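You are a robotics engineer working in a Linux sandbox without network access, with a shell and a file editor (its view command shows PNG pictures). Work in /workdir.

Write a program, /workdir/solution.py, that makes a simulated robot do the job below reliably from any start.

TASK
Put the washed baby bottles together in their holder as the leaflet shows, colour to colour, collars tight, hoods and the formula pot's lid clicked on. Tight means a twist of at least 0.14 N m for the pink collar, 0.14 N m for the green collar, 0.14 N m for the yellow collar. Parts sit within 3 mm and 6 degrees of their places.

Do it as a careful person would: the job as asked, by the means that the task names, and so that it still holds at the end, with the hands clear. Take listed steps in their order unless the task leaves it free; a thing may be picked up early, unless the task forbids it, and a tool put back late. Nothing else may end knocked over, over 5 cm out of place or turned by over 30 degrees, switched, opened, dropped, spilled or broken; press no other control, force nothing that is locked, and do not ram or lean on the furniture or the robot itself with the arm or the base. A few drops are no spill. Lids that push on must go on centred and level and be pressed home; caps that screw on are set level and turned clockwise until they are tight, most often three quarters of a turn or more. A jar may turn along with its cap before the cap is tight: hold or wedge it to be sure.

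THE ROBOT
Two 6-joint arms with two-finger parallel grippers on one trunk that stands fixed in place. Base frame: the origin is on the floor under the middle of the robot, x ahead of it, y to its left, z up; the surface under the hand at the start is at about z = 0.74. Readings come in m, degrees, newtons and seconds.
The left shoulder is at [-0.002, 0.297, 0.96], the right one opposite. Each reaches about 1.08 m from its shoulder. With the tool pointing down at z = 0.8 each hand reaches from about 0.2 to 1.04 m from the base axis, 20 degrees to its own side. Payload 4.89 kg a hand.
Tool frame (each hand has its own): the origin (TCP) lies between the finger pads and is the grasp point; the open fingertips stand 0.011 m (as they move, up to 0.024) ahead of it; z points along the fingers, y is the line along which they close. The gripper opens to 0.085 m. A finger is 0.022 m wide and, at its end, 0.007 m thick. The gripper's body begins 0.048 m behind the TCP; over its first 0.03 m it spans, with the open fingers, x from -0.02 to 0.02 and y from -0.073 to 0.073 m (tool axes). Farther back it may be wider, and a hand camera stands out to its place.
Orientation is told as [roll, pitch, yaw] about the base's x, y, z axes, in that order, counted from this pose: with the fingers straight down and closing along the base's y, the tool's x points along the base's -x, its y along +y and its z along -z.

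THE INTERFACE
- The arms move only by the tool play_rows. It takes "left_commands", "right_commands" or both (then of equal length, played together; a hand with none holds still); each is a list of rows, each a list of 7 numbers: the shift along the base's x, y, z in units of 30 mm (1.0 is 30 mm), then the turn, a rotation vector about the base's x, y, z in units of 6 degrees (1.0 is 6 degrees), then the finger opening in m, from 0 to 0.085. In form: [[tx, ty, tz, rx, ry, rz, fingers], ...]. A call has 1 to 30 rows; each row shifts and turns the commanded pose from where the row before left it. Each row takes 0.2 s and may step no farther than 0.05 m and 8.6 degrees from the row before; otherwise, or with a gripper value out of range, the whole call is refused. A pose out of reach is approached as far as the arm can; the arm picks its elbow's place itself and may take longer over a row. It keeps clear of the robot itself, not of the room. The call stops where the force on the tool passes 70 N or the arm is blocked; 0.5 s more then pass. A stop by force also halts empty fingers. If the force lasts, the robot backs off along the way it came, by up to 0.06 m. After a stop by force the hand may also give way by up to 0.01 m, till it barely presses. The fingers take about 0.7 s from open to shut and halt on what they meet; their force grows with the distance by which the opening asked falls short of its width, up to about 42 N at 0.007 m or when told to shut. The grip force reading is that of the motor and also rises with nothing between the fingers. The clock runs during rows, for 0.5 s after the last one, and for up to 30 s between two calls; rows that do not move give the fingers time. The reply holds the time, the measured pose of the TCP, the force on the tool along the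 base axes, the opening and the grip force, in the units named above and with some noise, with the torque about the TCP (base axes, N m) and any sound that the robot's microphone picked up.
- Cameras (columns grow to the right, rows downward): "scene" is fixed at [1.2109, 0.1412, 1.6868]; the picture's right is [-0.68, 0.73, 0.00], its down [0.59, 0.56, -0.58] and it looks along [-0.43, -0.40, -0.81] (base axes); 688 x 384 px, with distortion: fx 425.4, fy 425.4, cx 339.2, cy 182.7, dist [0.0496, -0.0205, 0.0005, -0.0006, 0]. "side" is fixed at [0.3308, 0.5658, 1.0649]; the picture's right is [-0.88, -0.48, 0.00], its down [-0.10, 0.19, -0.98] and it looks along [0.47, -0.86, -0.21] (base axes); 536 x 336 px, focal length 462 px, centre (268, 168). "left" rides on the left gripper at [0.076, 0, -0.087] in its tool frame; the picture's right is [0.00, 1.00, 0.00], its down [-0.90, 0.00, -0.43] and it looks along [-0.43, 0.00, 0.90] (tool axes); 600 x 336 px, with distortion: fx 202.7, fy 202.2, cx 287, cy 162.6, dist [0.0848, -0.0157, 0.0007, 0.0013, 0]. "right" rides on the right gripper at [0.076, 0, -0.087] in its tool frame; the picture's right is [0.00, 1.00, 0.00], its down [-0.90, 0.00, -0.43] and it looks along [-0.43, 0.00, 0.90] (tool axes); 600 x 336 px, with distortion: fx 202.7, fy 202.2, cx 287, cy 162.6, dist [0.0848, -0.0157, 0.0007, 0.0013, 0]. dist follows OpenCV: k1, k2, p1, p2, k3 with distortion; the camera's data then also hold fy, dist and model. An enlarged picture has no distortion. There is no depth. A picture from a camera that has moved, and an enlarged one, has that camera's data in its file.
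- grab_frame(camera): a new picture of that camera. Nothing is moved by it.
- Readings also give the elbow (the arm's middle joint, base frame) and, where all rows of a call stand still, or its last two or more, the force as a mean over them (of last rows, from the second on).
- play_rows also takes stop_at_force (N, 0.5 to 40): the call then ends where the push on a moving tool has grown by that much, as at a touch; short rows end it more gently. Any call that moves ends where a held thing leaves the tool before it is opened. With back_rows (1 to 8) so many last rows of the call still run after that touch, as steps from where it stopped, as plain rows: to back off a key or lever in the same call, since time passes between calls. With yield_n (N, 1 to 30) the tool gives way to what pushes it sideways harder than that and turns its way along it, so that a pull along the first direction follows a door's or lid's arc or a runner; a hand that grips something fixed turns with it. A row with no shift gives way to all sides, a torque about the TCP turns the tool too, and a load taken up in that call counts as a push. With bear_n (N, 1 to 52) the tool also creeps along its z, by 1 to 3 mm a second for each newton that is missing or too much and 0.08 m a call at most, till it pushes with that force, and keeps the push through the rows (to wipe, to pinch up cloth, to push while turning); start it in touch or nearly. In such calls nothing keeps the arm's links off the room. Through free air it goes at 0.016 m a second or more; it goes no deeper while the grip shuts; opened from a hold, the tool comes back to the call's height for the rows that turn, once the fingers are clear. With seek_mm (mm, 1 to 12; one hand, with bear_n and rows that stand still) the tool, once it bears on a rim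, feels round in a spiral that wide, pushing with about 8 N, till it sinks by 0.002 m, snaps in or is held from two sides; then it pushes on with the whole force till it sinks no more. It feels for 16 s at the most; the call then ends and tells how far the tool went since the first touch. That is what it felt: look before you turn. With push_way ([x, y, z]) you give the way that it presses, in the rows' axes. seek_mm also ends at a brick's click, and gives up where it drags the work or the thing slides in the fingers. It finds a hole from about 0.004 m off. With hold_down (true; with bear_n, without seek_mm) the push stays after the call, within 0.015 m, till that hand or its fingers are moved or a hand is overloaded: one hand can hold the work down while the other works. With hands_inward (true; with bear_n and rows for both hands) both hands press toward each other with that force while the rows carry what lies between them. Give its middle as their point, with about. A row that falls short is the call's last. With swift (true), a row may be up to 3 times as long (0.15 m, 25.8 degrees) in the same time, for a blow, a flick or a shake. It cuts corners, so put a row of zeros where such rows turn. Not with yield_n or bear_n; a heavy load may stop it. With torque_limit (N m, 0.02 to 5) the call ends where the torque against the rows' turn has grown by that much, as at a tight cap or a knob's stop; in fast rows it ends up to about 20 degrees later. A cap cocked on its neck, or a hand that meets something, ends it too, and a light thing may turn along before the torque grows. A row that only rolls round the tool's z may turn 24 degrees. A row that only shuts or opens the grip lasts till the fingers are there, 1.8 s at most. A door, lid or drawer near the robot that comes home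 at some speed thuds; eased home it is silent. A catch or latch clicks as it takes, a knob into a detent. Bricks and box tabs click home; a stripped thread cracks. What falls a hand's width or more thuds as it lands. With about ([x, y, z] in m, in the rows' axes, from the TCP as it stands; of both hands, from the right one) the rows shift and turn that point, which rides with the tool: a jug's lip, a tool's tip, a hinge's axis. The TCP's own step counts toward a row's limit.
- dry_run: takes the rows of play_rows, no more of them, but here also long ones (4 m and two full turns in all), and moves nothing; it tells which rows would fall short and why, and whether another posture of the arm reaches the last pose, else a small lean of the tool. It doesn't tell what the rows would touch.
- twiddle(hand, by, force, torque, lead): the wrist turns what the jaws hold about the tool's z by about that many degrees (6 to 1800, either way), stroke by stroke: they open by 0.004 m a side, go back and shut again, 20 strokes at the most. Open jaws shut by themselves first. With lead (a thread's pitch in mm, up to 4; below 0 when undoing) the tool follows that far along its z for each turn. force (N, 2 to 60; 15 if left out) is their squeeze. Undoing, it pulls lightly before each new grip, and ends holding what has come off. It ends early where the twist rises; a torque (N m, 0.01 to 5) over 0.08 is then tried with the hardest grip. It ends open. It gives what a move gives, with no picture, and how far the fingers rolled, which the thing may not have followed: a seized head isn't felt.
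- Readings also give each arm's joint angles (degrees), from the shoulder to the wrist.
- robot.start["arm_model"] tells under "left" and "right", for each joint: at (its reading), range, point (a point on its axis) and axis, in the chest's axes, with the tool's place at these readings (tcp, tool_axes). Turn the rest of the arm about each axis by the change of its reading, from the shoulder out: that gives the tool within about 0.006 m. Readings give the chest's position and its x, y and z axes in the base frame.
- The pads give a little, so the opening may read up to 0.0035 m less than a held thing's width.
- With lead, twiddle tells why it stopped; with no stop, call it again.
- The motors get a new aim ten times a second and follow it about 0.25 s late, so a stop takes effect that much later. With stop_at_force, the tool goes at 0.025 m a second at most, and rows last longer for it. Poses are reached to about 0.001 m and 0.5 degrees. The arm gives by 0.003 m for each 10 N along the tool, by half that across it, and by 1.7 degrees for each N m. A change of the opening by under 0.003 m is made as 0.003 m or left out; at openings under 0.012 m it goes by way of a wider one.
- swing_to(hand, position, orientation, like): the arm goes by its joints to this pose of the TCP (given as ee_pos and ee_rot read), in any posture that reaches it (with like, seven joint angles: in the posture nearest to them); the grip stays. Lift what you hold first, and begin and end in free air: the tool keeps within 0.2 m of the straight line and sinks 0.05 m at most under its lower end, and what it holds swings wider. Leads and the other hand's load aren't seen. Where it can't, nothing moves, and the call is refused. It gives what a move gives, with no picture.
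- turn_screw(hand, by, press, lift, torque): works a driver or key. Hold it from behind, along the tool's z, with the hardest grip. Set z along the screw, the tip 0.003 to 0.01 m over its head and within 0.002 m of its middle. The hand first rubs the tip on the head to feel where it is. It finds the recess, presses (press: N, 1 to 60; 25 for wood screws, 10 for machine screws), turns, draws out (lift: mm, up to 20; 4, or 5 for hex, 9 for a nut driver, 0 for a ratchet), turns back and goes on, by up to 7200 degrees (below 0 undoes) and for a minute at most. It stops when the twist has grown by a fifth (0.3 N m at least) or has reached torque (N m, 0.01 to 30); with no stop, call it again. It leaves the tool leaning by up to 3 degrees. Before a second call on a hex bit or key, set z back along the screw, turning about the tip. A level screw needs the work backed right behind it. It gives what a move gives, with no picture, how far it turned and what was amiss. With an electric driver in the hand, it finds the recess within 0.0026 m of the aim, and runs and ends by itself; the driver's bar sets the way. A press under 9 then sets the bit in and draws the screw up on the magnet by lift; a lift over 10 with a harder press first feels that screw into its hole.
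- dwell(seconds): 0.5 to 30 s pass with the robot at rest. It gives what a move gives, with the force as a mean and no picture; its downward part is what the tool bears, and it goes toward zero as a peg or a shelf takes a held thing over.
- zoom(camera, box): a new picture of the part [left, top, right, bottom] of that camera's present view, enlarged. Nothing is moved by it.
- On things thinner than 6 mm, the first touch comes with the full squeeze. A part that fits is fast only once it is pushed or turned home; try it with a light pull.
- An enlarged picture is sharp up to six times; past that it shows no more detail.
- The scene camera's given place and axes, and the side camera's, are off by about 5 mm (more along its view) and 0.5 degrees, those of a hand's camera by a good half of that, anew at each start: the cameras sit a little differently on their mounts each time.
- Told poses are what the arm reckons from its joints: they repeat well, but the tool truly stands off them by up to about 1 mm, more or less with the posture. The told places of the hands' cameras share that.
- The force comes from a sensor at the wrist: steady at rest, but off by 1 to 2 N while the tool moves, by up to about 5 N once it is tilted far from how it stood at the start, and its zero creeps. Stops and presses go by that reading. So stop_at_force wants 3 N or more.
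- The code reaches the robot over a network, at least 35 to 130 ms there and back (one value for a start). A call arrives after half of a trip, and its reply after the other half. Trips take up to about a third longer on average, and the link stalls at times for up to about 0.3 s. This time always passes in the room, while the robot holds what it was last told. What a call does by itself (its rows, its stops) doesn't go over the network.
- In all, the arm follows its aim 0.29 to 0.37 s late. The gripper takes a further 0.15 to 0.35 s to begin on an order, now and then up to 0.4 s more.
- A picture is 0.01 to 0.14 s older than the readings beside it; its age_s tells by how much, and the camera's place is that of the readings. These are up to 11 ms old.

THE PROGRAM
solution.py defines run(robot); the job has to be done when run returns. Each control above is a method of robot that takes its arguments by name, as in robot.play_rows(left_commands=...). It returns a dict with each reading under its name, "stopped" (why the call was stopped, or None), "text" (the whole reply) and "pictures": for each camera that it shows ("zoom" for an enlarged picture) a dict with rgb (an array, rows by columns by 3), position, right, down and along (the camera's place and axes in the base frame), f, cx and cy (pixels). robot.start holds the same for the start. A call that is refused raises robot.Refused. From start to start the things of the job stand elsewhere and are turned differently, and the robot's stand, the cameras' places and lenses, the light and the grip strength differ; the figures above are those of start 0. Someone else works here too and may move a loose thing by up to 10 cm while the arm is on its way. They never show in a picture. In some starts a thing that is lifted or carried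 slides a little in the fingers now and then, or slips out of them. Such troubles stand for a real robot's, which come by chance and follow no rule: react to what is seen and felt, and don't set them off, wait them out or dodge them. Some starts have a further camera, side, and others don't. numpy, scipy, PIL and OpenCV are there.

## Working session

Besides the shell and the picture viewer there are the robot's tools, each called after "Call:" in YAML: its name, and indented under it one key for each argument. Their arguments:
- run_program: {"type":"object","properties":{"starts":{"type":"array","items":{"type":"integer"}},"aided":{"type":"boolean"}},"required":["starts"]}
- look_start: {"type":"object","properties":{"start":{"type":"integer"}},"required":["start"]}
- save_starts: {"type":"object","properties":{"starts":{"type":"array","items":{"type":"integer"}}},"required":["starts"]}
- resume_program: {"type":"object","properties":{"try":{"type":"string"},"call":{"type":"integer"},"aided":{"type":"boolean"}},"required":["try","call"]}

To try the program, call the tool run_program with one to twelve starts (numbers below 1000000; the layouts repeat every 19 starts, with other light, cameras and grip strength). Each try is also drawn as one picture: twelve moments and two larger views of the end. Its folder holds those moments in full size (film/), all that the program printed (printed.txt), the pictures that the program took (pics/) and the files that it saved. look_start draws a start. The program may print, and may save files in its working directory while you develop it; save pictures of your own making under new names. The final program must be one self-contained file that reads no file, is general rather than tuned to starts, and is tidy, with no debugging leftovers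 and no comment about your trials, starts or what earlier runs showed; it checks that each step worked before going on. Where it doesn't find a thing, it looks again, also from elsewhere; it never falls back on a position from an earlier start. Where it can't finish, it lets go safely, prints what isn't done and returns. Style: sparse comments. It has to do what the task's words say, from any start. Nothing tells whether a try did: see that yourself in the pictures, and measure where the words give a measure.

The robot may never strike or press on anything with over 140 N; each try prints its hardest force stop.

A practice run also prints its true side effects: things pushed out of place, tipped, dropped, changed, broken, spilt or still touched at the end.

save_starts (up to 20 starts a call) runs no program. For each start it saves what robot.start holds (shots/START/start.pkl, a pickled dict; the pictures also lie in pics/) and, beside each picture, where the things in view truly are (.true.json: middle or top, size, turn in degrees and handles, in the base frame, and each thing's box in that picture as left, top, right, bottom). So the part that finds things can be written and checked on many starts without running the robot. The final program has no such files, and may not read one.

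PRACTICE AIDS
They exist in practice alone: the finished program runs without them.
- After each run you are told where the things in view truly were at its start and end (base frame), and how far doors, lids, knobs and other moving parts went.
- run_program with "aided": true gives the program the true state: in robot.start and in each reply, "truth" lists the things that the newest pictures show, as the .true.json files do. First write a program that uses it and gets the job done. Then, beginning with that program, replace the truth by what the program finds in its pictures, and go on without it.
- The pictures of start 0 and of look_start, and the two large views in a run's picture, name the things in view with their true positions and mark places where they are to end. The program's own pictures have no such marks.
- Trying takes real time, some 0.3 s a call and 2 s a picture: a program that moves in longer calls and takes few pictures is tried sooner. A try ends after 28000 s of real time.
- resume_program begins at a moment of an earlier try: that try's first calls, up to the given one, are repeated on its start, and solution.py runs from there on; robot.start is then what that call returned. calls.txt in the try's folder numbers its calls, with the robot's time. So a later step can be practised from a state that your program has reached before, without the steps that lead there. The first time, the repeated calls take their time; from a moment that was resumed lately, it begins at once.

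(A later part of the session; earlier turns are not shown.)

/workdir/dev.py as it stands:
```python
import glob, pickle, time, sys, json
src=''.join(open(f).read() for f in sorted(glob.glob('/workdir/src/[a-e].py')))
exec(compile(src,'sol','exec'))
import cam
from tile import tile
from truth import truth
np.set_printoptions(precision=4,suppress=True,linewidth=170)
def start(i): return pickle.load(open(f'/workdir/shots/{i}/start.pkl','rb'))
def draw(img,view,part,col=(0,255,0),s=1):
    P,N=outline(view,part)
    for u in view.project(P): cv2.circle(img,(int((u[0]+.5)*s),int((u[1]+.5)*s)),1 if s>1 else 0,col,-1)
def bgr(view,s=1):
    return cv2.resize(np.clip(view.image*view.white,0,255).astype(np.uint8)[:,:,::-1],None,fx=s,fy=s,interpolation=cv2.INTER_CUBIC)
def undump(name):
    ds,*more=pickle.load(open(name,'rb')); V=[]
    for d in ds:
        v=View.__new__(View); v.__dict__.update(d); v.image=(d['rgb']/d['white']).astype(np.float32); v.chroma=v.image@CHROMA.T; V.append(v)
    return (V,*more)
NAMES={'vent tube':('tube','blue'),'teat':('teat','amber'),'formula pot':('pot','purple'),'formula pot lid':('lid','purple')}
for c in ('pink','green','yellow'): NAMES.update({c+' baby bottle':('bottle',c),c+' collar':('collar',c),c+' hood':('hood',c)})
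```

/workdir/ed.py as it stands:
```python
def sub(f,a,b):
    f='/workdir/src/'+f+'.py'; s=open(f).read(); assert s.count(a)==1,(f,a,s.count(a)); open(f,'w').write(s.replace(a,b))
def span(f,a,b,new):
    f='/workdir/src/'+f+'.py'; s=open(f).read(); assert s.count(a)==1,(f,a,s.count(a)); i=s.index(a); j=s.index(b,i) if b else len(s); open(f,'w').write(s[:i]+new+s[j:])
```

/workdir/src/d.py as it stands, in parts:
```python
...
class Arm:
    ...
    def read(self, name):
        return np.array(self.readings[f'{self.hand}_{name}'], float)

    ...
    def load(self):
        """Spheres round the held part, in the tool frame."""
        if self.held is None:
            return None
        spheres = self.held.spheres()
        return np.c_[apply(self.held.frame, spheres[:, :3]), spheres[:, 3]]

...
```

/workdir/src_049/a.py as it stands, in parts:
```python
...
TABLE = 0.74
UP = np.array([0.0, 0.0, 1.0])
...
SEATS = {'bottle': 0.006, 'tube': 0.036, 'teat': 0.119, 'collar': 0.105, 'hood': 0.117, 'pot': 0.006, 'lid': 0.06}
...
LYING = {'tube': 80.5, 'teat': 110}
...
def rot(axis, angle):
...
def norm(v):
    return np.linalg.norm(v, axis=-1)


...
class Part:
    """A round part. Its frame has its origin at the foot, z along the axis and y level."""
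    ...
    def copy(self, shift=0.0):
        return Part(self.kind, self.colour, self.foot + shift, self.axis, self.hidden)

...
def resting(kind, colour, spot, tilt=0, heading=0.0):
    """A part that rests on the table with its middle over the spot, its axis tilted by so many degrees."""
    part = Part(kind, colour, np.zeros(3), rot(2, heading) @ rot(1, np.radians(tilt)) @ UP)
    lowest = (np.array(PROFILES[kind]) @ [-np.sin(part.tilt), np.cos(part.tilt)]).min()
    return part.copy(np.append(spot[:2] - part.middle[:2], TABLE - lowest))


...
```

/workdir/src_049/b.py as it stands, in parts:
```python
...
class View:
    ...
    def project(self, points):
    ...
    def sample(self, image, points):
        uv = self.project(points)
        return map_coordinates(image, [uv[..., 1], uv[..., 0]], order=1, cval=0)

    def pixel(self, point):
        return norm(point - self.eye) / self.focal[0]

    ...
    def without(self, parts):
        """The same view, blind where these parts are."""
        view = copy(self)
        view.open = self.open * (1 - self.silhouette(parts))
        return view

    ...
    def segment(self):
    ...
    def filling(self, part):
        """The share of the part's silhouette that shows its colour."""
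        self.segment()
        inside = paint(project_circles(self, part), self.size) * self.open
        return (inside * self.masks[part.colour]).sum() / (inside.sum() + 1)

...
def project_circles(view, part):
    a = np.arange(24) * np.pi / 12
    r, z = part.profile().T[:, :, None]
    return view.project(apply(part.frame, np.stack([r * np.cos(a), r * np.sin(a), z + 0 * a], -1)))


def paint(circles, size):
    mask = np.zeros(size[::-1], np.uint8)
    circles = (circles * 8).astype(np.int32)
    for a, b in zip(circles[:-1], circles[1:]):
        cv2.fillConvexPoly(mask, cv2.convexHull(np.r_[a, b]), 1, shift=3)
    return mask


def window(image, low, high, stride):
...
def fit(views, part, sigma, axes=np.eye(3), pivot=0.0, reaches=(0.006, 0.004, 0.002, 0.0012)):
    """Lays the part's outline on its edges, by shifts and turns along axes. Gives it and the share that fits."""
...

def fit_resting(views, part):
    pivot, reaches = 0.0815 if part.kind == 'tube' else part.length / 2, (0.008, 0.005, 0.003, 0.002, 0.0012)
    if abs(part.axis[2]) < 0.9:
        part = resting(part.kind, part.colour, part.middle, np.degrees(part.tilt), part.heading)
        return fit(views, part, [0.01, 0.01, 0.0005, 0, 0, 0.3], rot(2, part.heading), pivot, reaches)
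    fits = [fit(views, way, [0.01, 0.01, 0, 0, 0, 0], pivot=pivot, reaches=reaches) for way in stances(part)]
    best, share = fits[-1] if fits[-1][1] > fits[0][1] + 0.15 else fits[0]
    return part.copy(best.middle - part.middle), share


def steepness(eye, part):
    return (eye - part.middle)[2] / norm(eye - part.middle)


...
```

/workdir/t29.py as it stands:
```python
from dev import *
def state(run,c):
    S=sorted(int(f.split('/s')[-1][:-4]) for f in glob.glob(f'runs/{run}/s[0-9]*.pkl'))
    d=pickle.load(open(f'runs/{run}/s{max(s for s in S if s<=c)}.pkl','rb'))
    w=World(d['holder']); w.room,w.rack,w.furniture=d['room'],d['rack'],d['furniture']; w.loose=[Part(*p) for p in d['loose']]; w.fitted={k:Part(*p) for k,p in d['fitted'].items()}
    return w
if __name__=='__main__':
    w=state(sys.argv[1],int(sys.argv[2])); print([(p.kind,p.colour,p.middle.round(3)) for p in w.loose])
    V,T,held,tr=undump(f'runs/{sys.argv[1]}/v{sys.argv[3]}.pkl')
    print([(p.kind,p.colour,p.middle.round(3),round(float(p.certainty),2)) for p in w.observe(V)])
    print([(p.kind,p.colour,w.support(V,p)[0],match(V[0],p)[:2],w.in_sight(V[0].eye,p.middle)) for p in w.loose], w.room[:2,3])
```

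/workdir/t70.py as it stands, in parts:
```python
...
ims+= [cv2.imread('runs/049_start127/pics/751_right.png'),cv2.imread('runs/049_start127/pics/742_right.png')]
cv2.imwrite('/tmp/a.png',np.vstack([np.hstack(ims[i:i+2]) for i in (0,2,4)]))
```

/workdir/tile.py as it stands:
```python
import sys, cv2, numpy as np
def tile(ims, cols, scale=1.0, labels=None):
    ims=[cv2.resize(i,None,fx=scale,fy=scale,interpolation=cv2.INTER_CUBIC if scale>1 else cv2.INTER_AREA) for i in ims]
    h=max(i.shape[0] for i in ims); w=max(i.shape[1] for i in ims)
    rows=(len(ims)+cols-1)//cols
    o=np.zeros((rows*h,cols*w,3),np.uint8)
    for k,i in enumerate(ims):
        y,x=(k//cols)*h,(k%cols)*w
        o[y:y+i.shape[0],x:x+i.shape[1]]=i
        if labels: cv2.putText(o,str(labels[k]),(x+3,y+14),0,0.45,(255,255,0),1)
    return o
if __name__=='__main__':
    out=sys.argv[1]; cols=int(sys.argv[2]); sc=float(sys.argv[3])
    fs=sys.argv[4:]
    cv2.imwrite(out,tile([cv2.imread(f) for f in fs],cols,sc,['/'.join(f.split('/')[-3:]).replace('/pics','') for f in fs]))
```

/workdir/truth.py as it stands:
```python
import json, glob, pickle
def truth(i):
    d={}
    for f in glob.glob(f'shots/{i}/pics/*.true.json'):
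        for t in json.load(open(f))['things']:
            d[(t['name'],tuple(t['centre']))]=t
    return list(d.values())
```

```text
At the pink well: the part is not where it was.
At the pink well: the part slipped out of the fingers.
At the pink well: the part slipped out of the fingers.
At the green well: the part slipped out of the fingers.
At the green well: the part slipped out of the fingers.
At the yellow well: the part slipped out of the fingers.
At the yellow well: the part slipped out of the fingers.
At the yellow well: the part slipped out of the fingers.
At the yellow well: the part slipped out of the fingers.
At the pink well: the part slipped out of the fingers.
At the pink well: the part slipped out of the fingers.
At the pink well: the part slipped out of the fingers.
At the pink well: the part slipped out of the fingers.
At the green well: the fingers met something.
At the yellow well: the part is nowhere to be seen.
At the yellow well: the part is nowhere to be seen.
At the yellow well: the part is nowhere to be seen.
At the yellow well: the part is nowhere to be seen.
At the yellow well: the part is nowhere to be seen.
At the yellow well: the part is nowhere to be seen.
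At the yellow well: the part is nowhere to be seen.
At the yellow well: the part is nowhere to be seen.
At the yellow well: the part is not where it was.
At the yellow well: the part is nowhere to be seen.
At the yellow well: there is no way to take the part.
At the yellow well: there is no way to take the part.
Not done: teat in the yellow well, collar in the yellow well, hood in the yellow well.

start 11: the program ran to its end; ended at 2114 s after 871 calls; force stops 0; side effects: none; picture: runs/055_start11/film.png
truly, at the start (base frame, m): pink baby bottle middle [0.75, -0.47, 0.795], turned 134.0 degrees; vent tube middle [0.644, 0.226, 0.751], turned -2.0 degrees; teat middle [0.793, 0.081, 0.759], turned -13.0 degrees; green baby bottle middle [0.619, 0.115, 0.795], turned 12.0 degrees; vent tube middle [0.711, 0.029, 0.751], turned 10.0 degrees; teat middle [0.907, -0.105, 0.759], turned 158.0 degrees; yellow baby bottle middle [0.624, -0.062, 0.795], turned -170.0 degrees; vent tube middle [0.883, 0.155, 0.751], turned 169.0 degrees; teat middle [0.673, -0.556, 0.759], turned 35.0 degrees; formula pot middle [0.894, -0.304, 0.771], turned 9.0 degrees; pink collar middle [0.704, -0.116, 0.75], turned 166.0 degrees; pink hood middle [0.539, -0.185, 0.763], turned 150.0 degrees; green collar middle [0.652, -0.456, 0.75], turned -1.0 degrees; green hood middle [0.598, -0.337, 0.763], turned -179.0 degrees; yellow collar middle [0.886, -0.398, 0.75], turned -171.0 degrees; yellow hood middle [0.626, 0.015, 0.763], turned -14.0 degrees
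truly, at the end (base frame, m): pink baby bottle middle [0.807, -0.034, 0.801], turned -140.0 degrees; vent tube middle [0.65, -0.271, 0.786], turned -172.0 degrees; teat middle [0.808, -0.114, 0.878], turned -179.0 degrees; green baby bottle middle [0.807, -0.114, 0.801], turned -73.0 degrees; vent tube middle [0.778, -0.048, 0.781], turned -156.0 degrees; teat middle [0.919, -0.098, 0.759], turned 155.0 degrees; yellow baby bottle middle [0.806, -0.195, 0.801], turned 170.0 degrees; vent tube middle [0.807, -0.114, 0.822], turned 169.0 degrees; teat middle [0.673, -0.556, 0.759], turned 35.0 degrees; formula pot middle [0.806, -0.275, 0.777], turned -11.0 degrees; pink collar middle [0.704, -0.117, 0.75], turned 166.0 degrees; pink hood middle [0.539, -0.185, 0.763], turned 150.0 degrees; green collar middle [0.807, -0.114, 0.855], turned -10.0 degrees; green hood middle [0.807, -0.114, 0.88], turned -37.0 degrees; yellow collar middle [0.886, -0.398, 0.75], turned -171.0 degrees; yellow hood middle [0.625, 0.014, 0.763], turned -17.0 degrees
At the pink well: the part slipped out of the fingers.
At the green well: the part slipped out of the fingers.
At the yellow well: the part slipped out of the fingers.
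At the pink well: the part slipped out of the fingers.
At the pink well: the part slipped out of the fingers.
At the pink well: the part slipped out of the fingers.
At the pink well: the part is not where it was.
At the pink well: the part slipped out of the fingers.
At the pink well: the part slipped out of the fingers.
At the pink well: the part slipped out of the fingers.
At the pink well: there is no way to take the part.
At the pink well: there is no way to take the part.
At the green well: there is no way to take the part.
At the green well: there is no way to take the part.
At the yellow well: there is no way to take the part.
At the yellow well: there is no way to take the part.
At the yellow well: there is no way to take the part.
At the yellow well: there is no way to take the part.
At the yellow well: there is no way to take the part.
At the yellow well: there is no way to take the part.
At the yellow well: the part is not where it was.
At the yellow well: the part is not where it was.
At the yellow well: there is no way to take the part.
At the yellow well: there is no way to take the part.
At the yellow well: there is no way to take the part.
At the yellow well: there is no way to take the part.
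At the green well: the part slipped out of the fingers.
At the green well: the part slipped out of the fingers.
At the green well: the part does not go into its place.
At the green well: the part does not go into its place.
At the green well: the part does not go into its place.
Not done: tube in the pink well, tube in the yellow well, teat in the pink well, teat in the yellow well, collar in the pink well, collar in the yellow well, hood in the pink well, hood in the yellow well.

start 12: the program ran to its end; ended at 1610 s after 897 calls; force stops 0; side effects: none; picture: runs/055_start12/film.png
truly, at the start (base frame, m): pink baby bottle middle [0.601, -0.484, 0.795], turned -135.0 degrees; vent tube middle [0.774, -0.095, 0.751], turned -58.0 degrees; teat middle [0.547, -0.291, 0.759], turned -10.0 degrees; green baby bottle middle [0.56, -0.117, 0.795], turned -121.0 degrees; vent tube middle [0.77, 0.229, 0.751], turned -68.0 degrees; teat middle [0.536, -0.025, 0.759], turned 123.0 degrees; yellow baby bottle middle [0.657, 0.097, 0.795], turned 78.0 degrees; vent tube middle [0.492, -0.124, 0.751], turned -17.0 degrees; teat middle [0.844, -0.424, 0.759], turned -38.0 degrees; formula pot middle [0.735, -0.525, 0.771], turned 77.0 degrees; pink collar middle [0.353, 0.072, 0.75], turned 3.0 degrees; pink hood middle [0.707, -0.435, 0.763], turned 94.0 degrees; green collar middle [0.577, -0.367, 0.75], turned 76.0 degrees; green hood middle [0.577, 0.142, 0.763], turned 126.0 degrees; yellow collar middle [0.498, -0.372, 0.75], turned -159.0 degrees; yellow hood middle [0.434, -0.042, 0.763], turned -50.0 degrees
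truly, at the end (base frame, m): pink baby bottle middle [0.658, -0.033, 0.801], turned 131.0 degrees; vent tube middle [0.657, -0.113, 0.822], turned 169.0 degrees; teat middle [0.659, -0.034, 0.878], turned -143.0 degrees; green baby bottle middle [0.657, -0.113, 0.801], turned 159.0 degrees; vent tube middle [0.658, -0.034, 0.822], turned 111.0 degrees; teat middle [0.656, -0.194, 0.878], turned 48.0 degrees; yellow baby bottle middle [0.656, -0.194, 0.801], turned -33.0 degrees; vent tube middle [0.656, -0.194, 0.822], turned 26.0 degrees; teat middle [0.657, -0.113, 0.878], turned -85.0 degrees; formula pot middle [0.656, -0.274, 0.777], turned 94.0 degrees; pink collar middle [0.658, -0.033, 0.855], turned 127.0 degrees; pink hood middle [0.658, -0.033, 0.88], turned 134.0 degrees; green collar middle [0.657, -0.113, 0.855], turned -38.0 degrees; green hood middle [0.657, -0.113, 0.88], turned 112.0 degrees; yellow collar middle [0.656, -0.194, 0.855], turned -16.0 degrees; yellow hood middle [0.656, -0.194, 0.88], turned -27.0 degrees
At the green well: the part slipped out of the fingers.
At the green well: the part slipped out of the fingers.
At the yellow well: the part slipped out of the fingers.
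At the yellow well: the part slipped out of the fingers.
At the yellow well: the part slipped out of the fingers.
At the green well: the part slipped out of the fingers.
At the yellow well: the part slipped out of the fingers.
At the yellow well: the part slipped out of the fingers.
At the yellow well: the part slipped out of the fingers.
At the yellow well: the part slipped out of the fingers.
The bottles and the pot are put together.
```

```bash
cd /workdir; cat > t73.py <<'EOF'
from dev import *
import re
# every drop: where the dropped part truly is in the next pictures
out=[]
for f in sorted(glob.glob(f'runs/{sys.argv[1]}_*/log.txt')):
    run=f.split('/')[1]; L=open(f).read().splitlines()
    for i,l in enumerate(L):
        if ' DROP ' in l or ('left the tool' in l and '!' in l):
            v=int(l.split()[0].split('/v')[1]); prev=[x for x in L[:i] if ' take ' in x][-1].split(); kind,col=prev[3:5]
            def things(k):
                try: tr=pickle.load(open(f'runs/{run}/v{k}.pkl','rb'))[3]
                except FileNotFoundError: return []
                tr=tr['things'] if isinstance(tr,dict) else tr
                return [t for t in tr if NAMES.get(t['name'])==(kind,col)]
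            old=things(v); new=[t for t in things(v+1)+things(v+2) if all(norm(np.array(t['centre'])-o['centre'])>0.004 for o in old)]
            nxt=[]
            for x in L[i+1:]:
                if ' DROP ' in x or ('left the tool' in x and '!' in x) or ' lowered' in x: break
                if 'TROUBLE' in x and 'slipped' not in x: nxt.append(x.split(') ')[-1][:22])
            t=new[0] if new else None
            odd = nxt or (t and (t['foot_top_z'][0]>0.743))
            if odd: print(run[4:],l.split()[0],kind,col,t and (t['centre'],t['tilt']),len(nxt),nxt[:3])
            out.append(1)
print(len(out))
EOF
python t73.py 055
```

```text
start0 29/v10 bottle pink ([0.821, -0.191, 0.827], 0) 11 ['the part is nowhere to', 'the part is not where ', 'the part is not where ']
start0 420/v155 tube blue ([0.805, -0.222, 0.792], 180) 0 []
start0 478/v166 tube blue ([0.547, -0.203, 0.786], 180) 19 ['the part is not where ', 'there is no way to tak', 'there is no way to tak']
start0 679/v225 lid purple None 9 ['the part has come off', 'the part has come off', 'the part has come off']
start1 794/v103 pot purple ([0.657, -0.418, 0.79], 27) 8 ['the part is nowhere to', 'the part is nowhere to', 'the part is nowhere to']
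start10 31/v10 bottle pink ([0.501, -0.158, 0.765], 90) 1 ['the part is not where ']
start10 432/v79 teat amber ([0.67, -0.102, 0.782], 109) 0 []
start11 282/v50 tube blue ([0.65, -0.269, 0.786], 180) 1 ['the part is not where ']
start11 341/v63 tube blue ([0.779, -0.049, 0.781], 77) 0 []
start11 366/v70 tube blue ([0.557, 0.177, 0.751], 81) 4 ['there is no way to tak', 'there is no way to tak', 'there is no way to tak']
start2 31/v10 bottle pink ([0.603, -0.088, 0.765], 90) 5 ['the part is not where ', 'the part is hemmed in', 'the part is hemmed in']
start2 266/v58 tube blue ([0.605, -0.157, 0.751], 81) 1 ['the part is not where ']
start2 290/v64 tube blue ([0.758, -0.085, 0.822], 0) 0 []
start2 745/v104 hood green ([0.912, 0.005, 0.773], 108) 1 ['the part is not where ']
start3 181/v38 tube blue ([0.684, -0.094, 0.786], 180) 3 ['the part is not where ', 'there is no way to tak', 'there is no way to tak']
start3 742/v130 pot purple ([0.154, -0.101, 0.077], 0) 5 ['the part is nowhere to', 'the part is nowhere to', 'the part is nowhere to']
start4 328/v55 teat amber ([0.578, -0.165, 0.791], 0) 10 ['the part is nowhere to', 'the part is nowhere to', 'the part is nowhere to']
start4 774/v221 collar green ([0.636, -0.256, 0.782], 0) 11 ['the part is not where ', 'the fingers met someth', 'the part is not where ']
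start4 1182/v367 lid purple None 8 ['the part is not where ', 'the part is nowhere to', 'the part is nowhere to']
start6 127/v23 tube blue ([0.499, -0.132, 0.751], 81) 1 ['the fingers met someth']
start6 186/v37 tube blue ([0.747, 0.143, 0.773], 121) 2 ['the fingers did not cl', 'the fingers did not cl']
start6 372/v70 tube blue ([0.658, -0.245, 0.822], 0) 0 []
start8 736/v94 pot purple ([0.749, -0.275, 0.791], 22) 11 ['the part is nowhere to', 'the part is not where ', 'the part is nowhere to']
start9 151/v31 tube blue ([0.657, -0.036, 0.822], 0) 0 []
start9 192/v39 tube blue ([0.659, -0.075, 0.783], 80) 0 []
start9 208/v42 tube blue ([0.527, -0.108, 0.751], 81) 1 ['the part is not where ']
115
```

```bash
cd /workdir && cat > t74.py <<'EOF'
from dev import *
ims=[]
for a in sys.argv[1:]:
    run,k=a.split(':'); V,T,held,tr=undump(f'runs/{run}/v{k}.pkl'); im=bgr(V[0])[:230,70:530].copy(); cv2.putText(im,a,(5,15),0,0.5,(0,0,255),1); ims.append(im)
while len(ims)%3: ims.append(0*ims[0])
cv2.imwrite('/tmp/a.png',np.vstack([np.hstack(ims[i:i+3]) for i in range(0,len(ims),3)]))
EOF
R=055_start; python t74.py ${R}0:11 ${R}0:156 ${R}0:226 ${R}1:104 ${R}10:80 ${R}11:64 ${R}2:105 ${R}4:56 ${R}4:222 ${R}6:38 ${R}8:95 ${R}9:40 ${R}3:39 ${R}2:11 ${R}4:368
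```

```text
(no output)
```

View /tmp/a.png

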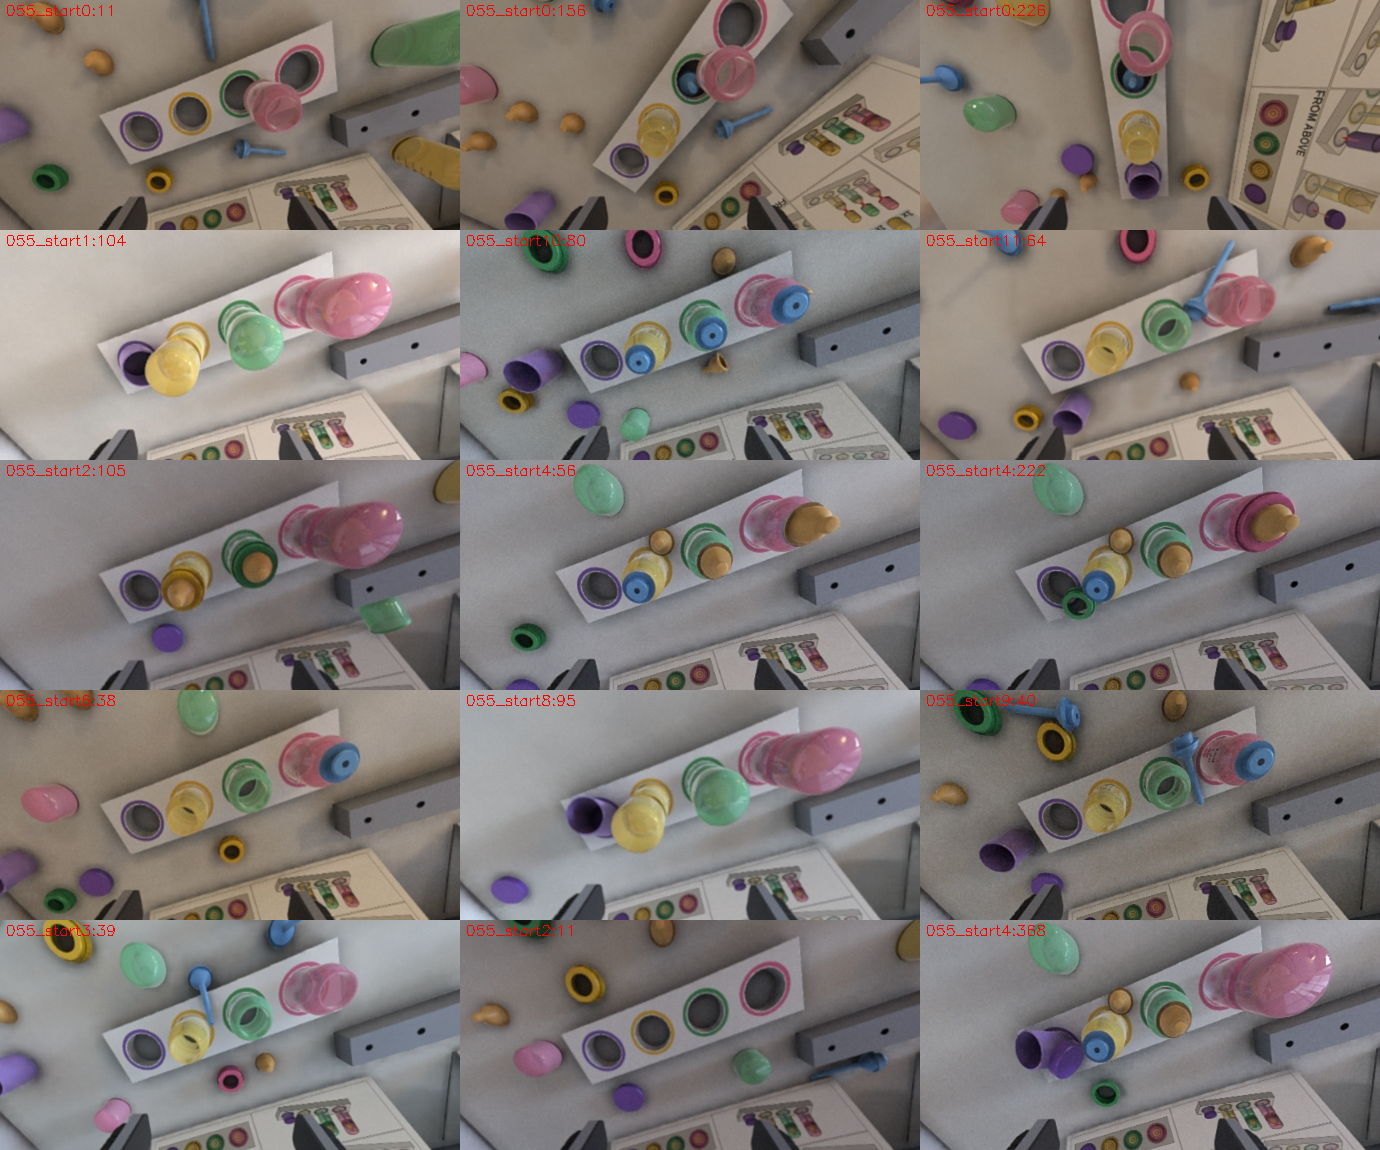

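```bash
cd /workdir && cat > /tmp/e.py <<'EOF'
from ed import *
span('b', "def fit_resting(views, part):", "    fits = [fit(views, way", '''def thickest(part):
    return 0.0815 if part.kind == 'tube' else part.length / 2


def perched(part):
    """Whether the part is raised or tilted by something that it rests on."""
    tilt = min([0, 180, LYING.get(part.kind, 90)] + [95] * (part.kind == 'tube'), key=lambda t: abs(t - np.degrees(part.tilt)))
    return abs(tilt - np.degrees(part.tilt)) > 8 or part.middle[2] > resting(part.kind, '', part.middle, tilt).middle[2] + 0.004


def fit_resting(views, part):
    pivot, reaches = thickest(part), (0.008, 0.005, 0.003, 0.002, 0.0012)
    if abs(part.axis[2]) < 0.9:
        if not perched(part):
            part = resting(part.kind, part.colour, part.middle, np.degrees(part.tilt), part.heading)
        return fit(views, part, [0.01, 0.01, 0.0005, 0, 0, 0.3], rot(2, part.heading), pivot, reaches)
''')
sub('b', "def steepness(eye, part):", '''AXES = [rot(2, heading) @ rot(1, tilt) @ UP for tilt in np.radians(np.arange(0, 181, 15))
        for heading in np.linspace(0, 2 * np.pi, int(23 * np.sin(tilt)) + 1, endpoint=False)]


def coverage(view, parts, spot, points):
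    """For each part, shifted from the spot to each point: the area of its colour covered, less the area missed."""
    stride = max(1, int(0.003 / view.pixel(spot)))
    signed = view.masks[parts[0].colour] * np.float32(2) - view.open
    shifts = np.round((view.project(points) - view.project(spot)) / stride).astype(int)
    least, most, areas = shifts.min(0), shifts.max(0), []
    for part in parts:
        circles = project_circles(view, part) / stride
        low, high = circles.min((0, 1)).astype(int) - 1, circles.max((0, 1)).astype(int) + 2
        template = paint(circles - low, high - low).astype(np.float32)
        covered = cv2.matchTemplate(window(signed, low + least, high + most, stride), template, cv2.TM_CCORR)
        areas.append(covered[tuple((shifts - least).T[::-1])])
    return np.array(areas) * (stride * view.pixel(spot)) ** 2


def fit_freely(views, kind, colour, spot):
    """The poses near the spot, at any height and tilt, that suit the views best, each with the share that fits."""
    pivot = thickest(Part(kind, colour, spot))
    parts = [Part(kind, colour, spot - pivot * axis, axis) for axis in AXES]
    points = spot + 0.005 * np.mgrid[-6:7, -6:7, -8:9].reshape(3, -1).T
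    areas = sum(coverage(view, parts, spot, points) for view in views)
    merit = areas.max(1)
    for _ in range(6):
        k = np.argmax(merit)
        merit[AXES @ AXES[k] > 0.9] = -1
        yield fit(views, parts[k].copy(points[np.argmax(areas[k])] - spot), [0.01] * 3 + [0.2] * 3, pivot=pivot,
                  reaches=(0.008, 0.006, 0.004, 0.003, 0.002, 0.0012))


def steepness(eye, part):''')
sub('b', "AXES = [rot(2, heading) @ rot(1, tilt) @ UP for tilt in np.radians(np.arange(0, 181, 15))\n        for heading in np.linspace(0, 2 * np.pi, int(23 * np.sin(tilt)) + 1, endpoint=False)]",
 "AXES = np.array([rot(2, heading) @ rot(1, tilt) @ UP for tilt in np.radians(np.arange(0, 181, 15))\n                 for heading in np.linspace(0, 2 * np.pi, int(23 * np.sin(tilt)) + 1, endpoint=False)])")
EOF
PYTHONPATH=. python /tmp/e.py
cat > t75.py <<'EOF'
from t29 import *
CASES=[('0',30,[11,12],'bottle','pink'),('0',421,[156,157],'tube','blue'),('1',795,[104,105],'pot','purple'),('10',433,[80,81],'teat','amber'),
 ('11',342,[64,65],'tube','blue'),('2',746,[105,106],'hood','green'),('4',329,[56,57],'teat','amber'),('4',775,[222,223],'collar','green'),
 ('6',187,[38,39],'tube','blue'),('8',737,[95,96],'pot','purple'),('9',193,[40,41],'tube','blue')]
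def load(run,ks):
    V=[];TR=[]
    for k in ks:
        v,T,held,tr=undump(f'runs/{run}/v{k}.pkl'); V+=v; TR+=tr['things'] if isinstance(tr,dict) else tr
    return V,TR
if __name__=='__main__':
  n=int(sys.argv[1])
  for s,c,ks,kind,col in CASES:
    run='055_start'+s; w=state(run,c); V,TR=load(run,range(ks[0],ks[0]+n))
    TR=[t for t in TR if NAMES.get(t['name'])==(kind,col) and t['foot_top_z'][1]>0.776+0.02*(kind=='hood') and not abs(t['centre'][2]-SEATS[kind]-TABLE-Part(kind,col,UP).length/2)<0.002 and abs(t['centre'][2]-0.759)>0.002]
    t=TR[0]; c=np.array(t['centre'])
    B=[v.without(w.fitted.values()) for v in V]
    for b in B: b.segment()
    t0=time.time()
    if kind=='tube':
        pts=c+0.005*np.mgrid[-9:10,-9:10,-9:10].reshape(3,-1).T
        spot=pts[np.argmax(sum(b.sample(cv2.GaussianBlur(b.masks[col]*np.float32(2)-b.open,(0,0),0.006/b.pixel(c)),pts) for b in B))]
    else: spot=c+[0.008,-0.008,0.012]
    R=list(fit_freely(B,kind,col,spot))
    print(s,kind,c,t['tilt'],round(time.time()-t0,1))
    for p,sh in sorted(R,key=lambda r:-r[1])[:3]: print('    ',round(sh,2),(1000*(p.middle-c)).round(0),round(np.degrees(p.tilt)),round(np.degrees(p.heading)),[round(b.filling(p),2) for b in B])
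EOF
python t75.py 2; python t75.py 4
```

```text
0 bottle [ 0.821 -0.191  0.827] 0 0.3
     0.72 [ 1.  2. -2.] 1 39 [np.float64(0.88), np.float64(0.88)]
     0.71 [ 1.  2. -2.] 1 39 [np.float64(0.89), np.float64(0.88)]
     0.65 [  1.   1. -21.] 176 -131 [np.float64(0.86), np.float64(0.87)]
0 tube [ 0.805 -0.222  0.792] 180 0.1
     0.0 [-7.  5. 25.] 30 0 [np.float64(0.0), np.float64(0.0)]
     0.0 [-4.  5. -5.] 30 60 [np.float64(0.0), np.float64(0.0)]
     0.0 [20.  9. -5.] 30 -150 [np.float64(0.0), np.float64(0.0)]
1 pot [ 0.657 -0.418  0.79 ] 27 0.2
     0.95 [-6. 15. 28.] 153 -99 [np.float64(0.83), np.float64(0.89)]
     0.95 [-6. 14. 27.] 27 81 [np.float64(0.83), np.float64(0.89)]
     0.71 [-3. 22. 44.] 32 119 [np.float64(0.79), np.float64(0.85)]
10 teat [ 0.67  -0.102  0.782] 109 0.1
     0.0 [-12. -18. -23.] 60 -90 [np.float64(0.0), np.float64(0.0)]
     0.0 [  8. -23. -18.] 135 -42 [np.float64(0.0), np.float64(0.0)]
     0.0 [ -2. -23.   7.] 45 64 [np.float64(0.0), np.float64(0.0)]
11 tube [ 0.65  -0.269  0.786] 180 0.3
     0.67 [-15.  15. -42.] 33 -19 [np.float64(0.96), np.float64(0.0)]
     0.66 [-18. -18. -40.] 61 53 [np.float64(0.97), np.float64(0.0)]
     0.62 [ 3.  7. 27.] 170 66 [np.float64(0.97), np.float64(0.0)]
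2 hood [0.912 0.005 0.773] 108 0.2
     0.88 [10.  1.  1.] 60 1 [np.float64(0.98), np.float64(0.94)]
     0.76 [ 7. -2.  7.] 70 107 [np.float64(0.97), np.float64(0.92)]
     0.73 [ 6. -1.  4.] 123 -177 [np.float64(0.96), np.float64(0.93)]
4 teat [ 0.578 -0.165  0.791] 0 0.2
     0.94 [-5.  3. -8.] 21 165 [np.float64(0.97), np.float64(0.98)]
     0.93 [ 4.  5. -8.] 17 54 [np.float64(0.98), np.float64(0.98)]
     0.9 [ 2. -5. -8.] 20 -77 [np.float64(0.99), np.float64(0.98)]
4 collar [ 0.636 -0.256  0.782] 0 0.2
     0.91 [-0.  2.  2.] 6 129 [np.float64(0.76), np.float64(0.77)]
     0.9 [-1.  3.  3.] 7 132 [np.float64(0.76), np.float64(0.77)]
     0.9 [-1.  5.  2.] 43 119 [np.float64(0.76), np.float64(0.77)]
6 tube [ 0.499 -0.132  0.751] 81 0.4
     0.66 [-33.  20.  19.] 79 9 [np.float64(0.0), np.float64(0.95)]
     0.65 [-24.  38.  42.] 106 -29 [np.float64(0.0), np.float64(0.95)]
     0.63 [-22.  24. -19.] 34 27 [np.float64(0.0), np.float64(0.92)]
8 pot [ 0.749 -0.275  0.791] 22 0.2
     0.61 [3. 4. 5.] 26 -179 [np.float64(0.86), np.float64(0.85)]
     0.6 [2. 4. 7.] 155 -3 [np.float64(0.86), np.float64(0.85)]
     0.55 [-8. 17. 46.] 35 92 [np.float64(0.79), np.float64(0.76)]
9 tube [ 0.528 -0.235  0.751] 81 0.2
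     0.89 [0. 1. 3.] 79 64 [np.float64(0.95), np.float64(0.92)]
     0.75 [ -1.   3. -16.] 63 62 [np.float64(0.95), np.float64(0.91)]
     0.69 [ 6.  7. 29.] 133 71 [np.float64(0.8), np.float64(0.89)]
0 bottle [ 0.821 -0.191  0.827] 0 0.5
     0.64 [0. 1. 0.] 1 31 [np.float64(0.87), np.float64(0.86), np.float64(0.86), np.float64(0.84)]
     0.64 [0. 1. 0.] 1 31 [np.float64(0.87), np.float64(0.86), np.float64(0.86), np.float64(0.85)]
     0.64 [0. 1. 0.] 1 31 [np.float64(0.87), np.float64(0.87), np.float64(0.86), np.float64(0.85)]
0 tube [ 0.805 -0.222  0.792] 180 0.2
     0.0 [-5.  8. -9.] 15 -60 [np.float64(0.0), np.float64(0.0), np.float64(0.0), np.float64(0.0)]
     0.0 [10. 19. -0.] 30 -150 [np.float64(0.0), np.float64(0.0), np.float64(0.0), np.float64(0.0)]
     0.0 [-0. -8.  6.] 15 120 [np.float64(0.0), np.float64(0.0), np.float64(0.0), np.float64(0.0)]
1 pot [ 0.657 -0.418  0.79 ] 27 0.4
     0.63 [-2.  1.  3.] 153 -112 [np.float64(0.84), np.float64(0.89), np.float64(0.95), np.float64(0.94)]
     0.63 [-2.  1.  1.] 27 68 [np.float64(0.84), np.float64(0.89), np.float64(0.95), np.float64(0.94)]
     0.38 [  3.   0. -22.] 62 64 [np.float64(0.86), np.float64(0.91), np.float64(0.97), np.float64(0.91)]
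10 teat [ 0.67  -0.102  0.782] 109 0.2
     0.0 [-17.  -8. -13.] 90 -135 [np.float64(0.0), np.float64(0.0), np.float64(0.0), np.float64(0.0)]
     0.0 [ -2. -28.  47.] 75 94 [np.float64(0.0), np.float64(0.0), np.float64(0.0), np.float64(0.0)]
     0.0 [  3. -23.   2.] 105 -110 [np.float64(0.0), np.float64(0.0), np.float64(0.0), np.float64(0.0)]
11 tube [ 0.65  -0.269  0.786] 180 0.5
     0.63 [  1.  12. -25.] 143 -116 [np.float64(0.93), np.float64(0.0), np.float64(0.0), np.float64(0.44)]
     0.58 [-4. -0.  6.] 172 52 [np.float64(0.98), np.float64(0.0), np.float64(0.0), np.float64(0.33)]
     0.55 [-11. -10. -73.] 16 57 [np.float64(0.97), np.float64(0.0), np.float64(0.0), np.float64(0.45)]
2 hood [0.912 0.005 0.773] 108 0.3
     0.66 [12.  3. -1.] 59 1 [np.float64(0.99), np.float64(0.94), np.float64(0.97), np.float64(0.85)]
     0.58 [ 8. -1.  5.] 70 105 [np.float64(0.97), np.float64(0.92), np.float64(0.9), np.float64(0.83)]
     0.57 [13.  5. -3.] 125 178 [np.float64(0.98), np.float64(0.94), np.float64(0.97), np.float64(0.85)]
4 teat [ 0.578 -0.165  0.791] 0 0.4
     0.88 [ 5.  4. -5.] 15 40 [np.float64(0.97), np.float64(0.98), np.float64(0.98), np.float64(0.89)]
     0.88 [ 2. -7. -7.] 28 -81 [np.float64(0.97), np.float64(0.98), np.float64(0.97), np.float64(0.94)]
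     0.87 [ 1. -6. -6.] 24 -89 [np.float64(0.97), np.float64(0.98), np.float64(0.98), np.float64(0.93)]
4 collar [ 0.636 -0.256  0.782] 0 0.3
     0.86 [ 2.  2. -4.] 143 -6 [np.float64(0.75), np.float64(0.77), np.float64(0.76), np.float64(0.74)]
     0.86 [1. 2. 0.] 4 53 [np.float64(0.76), np.float64(0.77), np.float64(0.76), np.float64(0.74)]
     0.84 [1. 3. 0.] 35 66 [np.float64(0.75), np.float64(0.77), np.float64(0.77), np.float64(0.74)]
6 tube [ 0.499 -0.132  0.751] 81 0.5
     0.7 [-26.  12.  40.] 76 7 [np.float64(0.0), np.float64(0.94), np.float64(0.0), np.float64(0.0)]
     0.65 [-24.  38.  42.] 106 -29 [np.float64(0.0), np.float64(0.95), np.float64(0.0), np.float64(0.0)]
     0.6 [-13.  -4.  77.] 125 33 [np.float64(0.0), np.float64(0.93), np.float64(0.0), np.float64(0.0)]
8 pot [ 0.749 -0.275  0.791] 22 0.3
     0.49 [3. 1. 0.] 27 176 [np.float64(0.87), np.float64(0.86), np.float64(0.97), np.float64(0.95)]
     0.48 [2. 1. 2.] 153 -4 [np.float64(0.87), np.float64(0.85), np.float64(0.97), np.float64(0.95)]
     0.44 [ 1. -3. -1.] 23 149 [np.float64(0.86), np.float64(0.83), np.float64(0.97), np.float64(0.96)]
9 tube [ 0.528 -0.235  0.751] 81 0.5
     0.62 [-0.  1.  0.] 80 65 [np.float64(0.96), np.float64(0.92), np.float64(0.98), np.float64(0.0)]
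     0.62 [-0.  1.  0.] 80 65 [np.float64(0.96), np.float64(0.92), np.float64(0.98), np.float64(0.0)]
     0.36 [  7.   2. -14.] 59 75 [np.float64(0.68), np.float64(0.79), np.float64(0.94), np.float64(0.0)]
```

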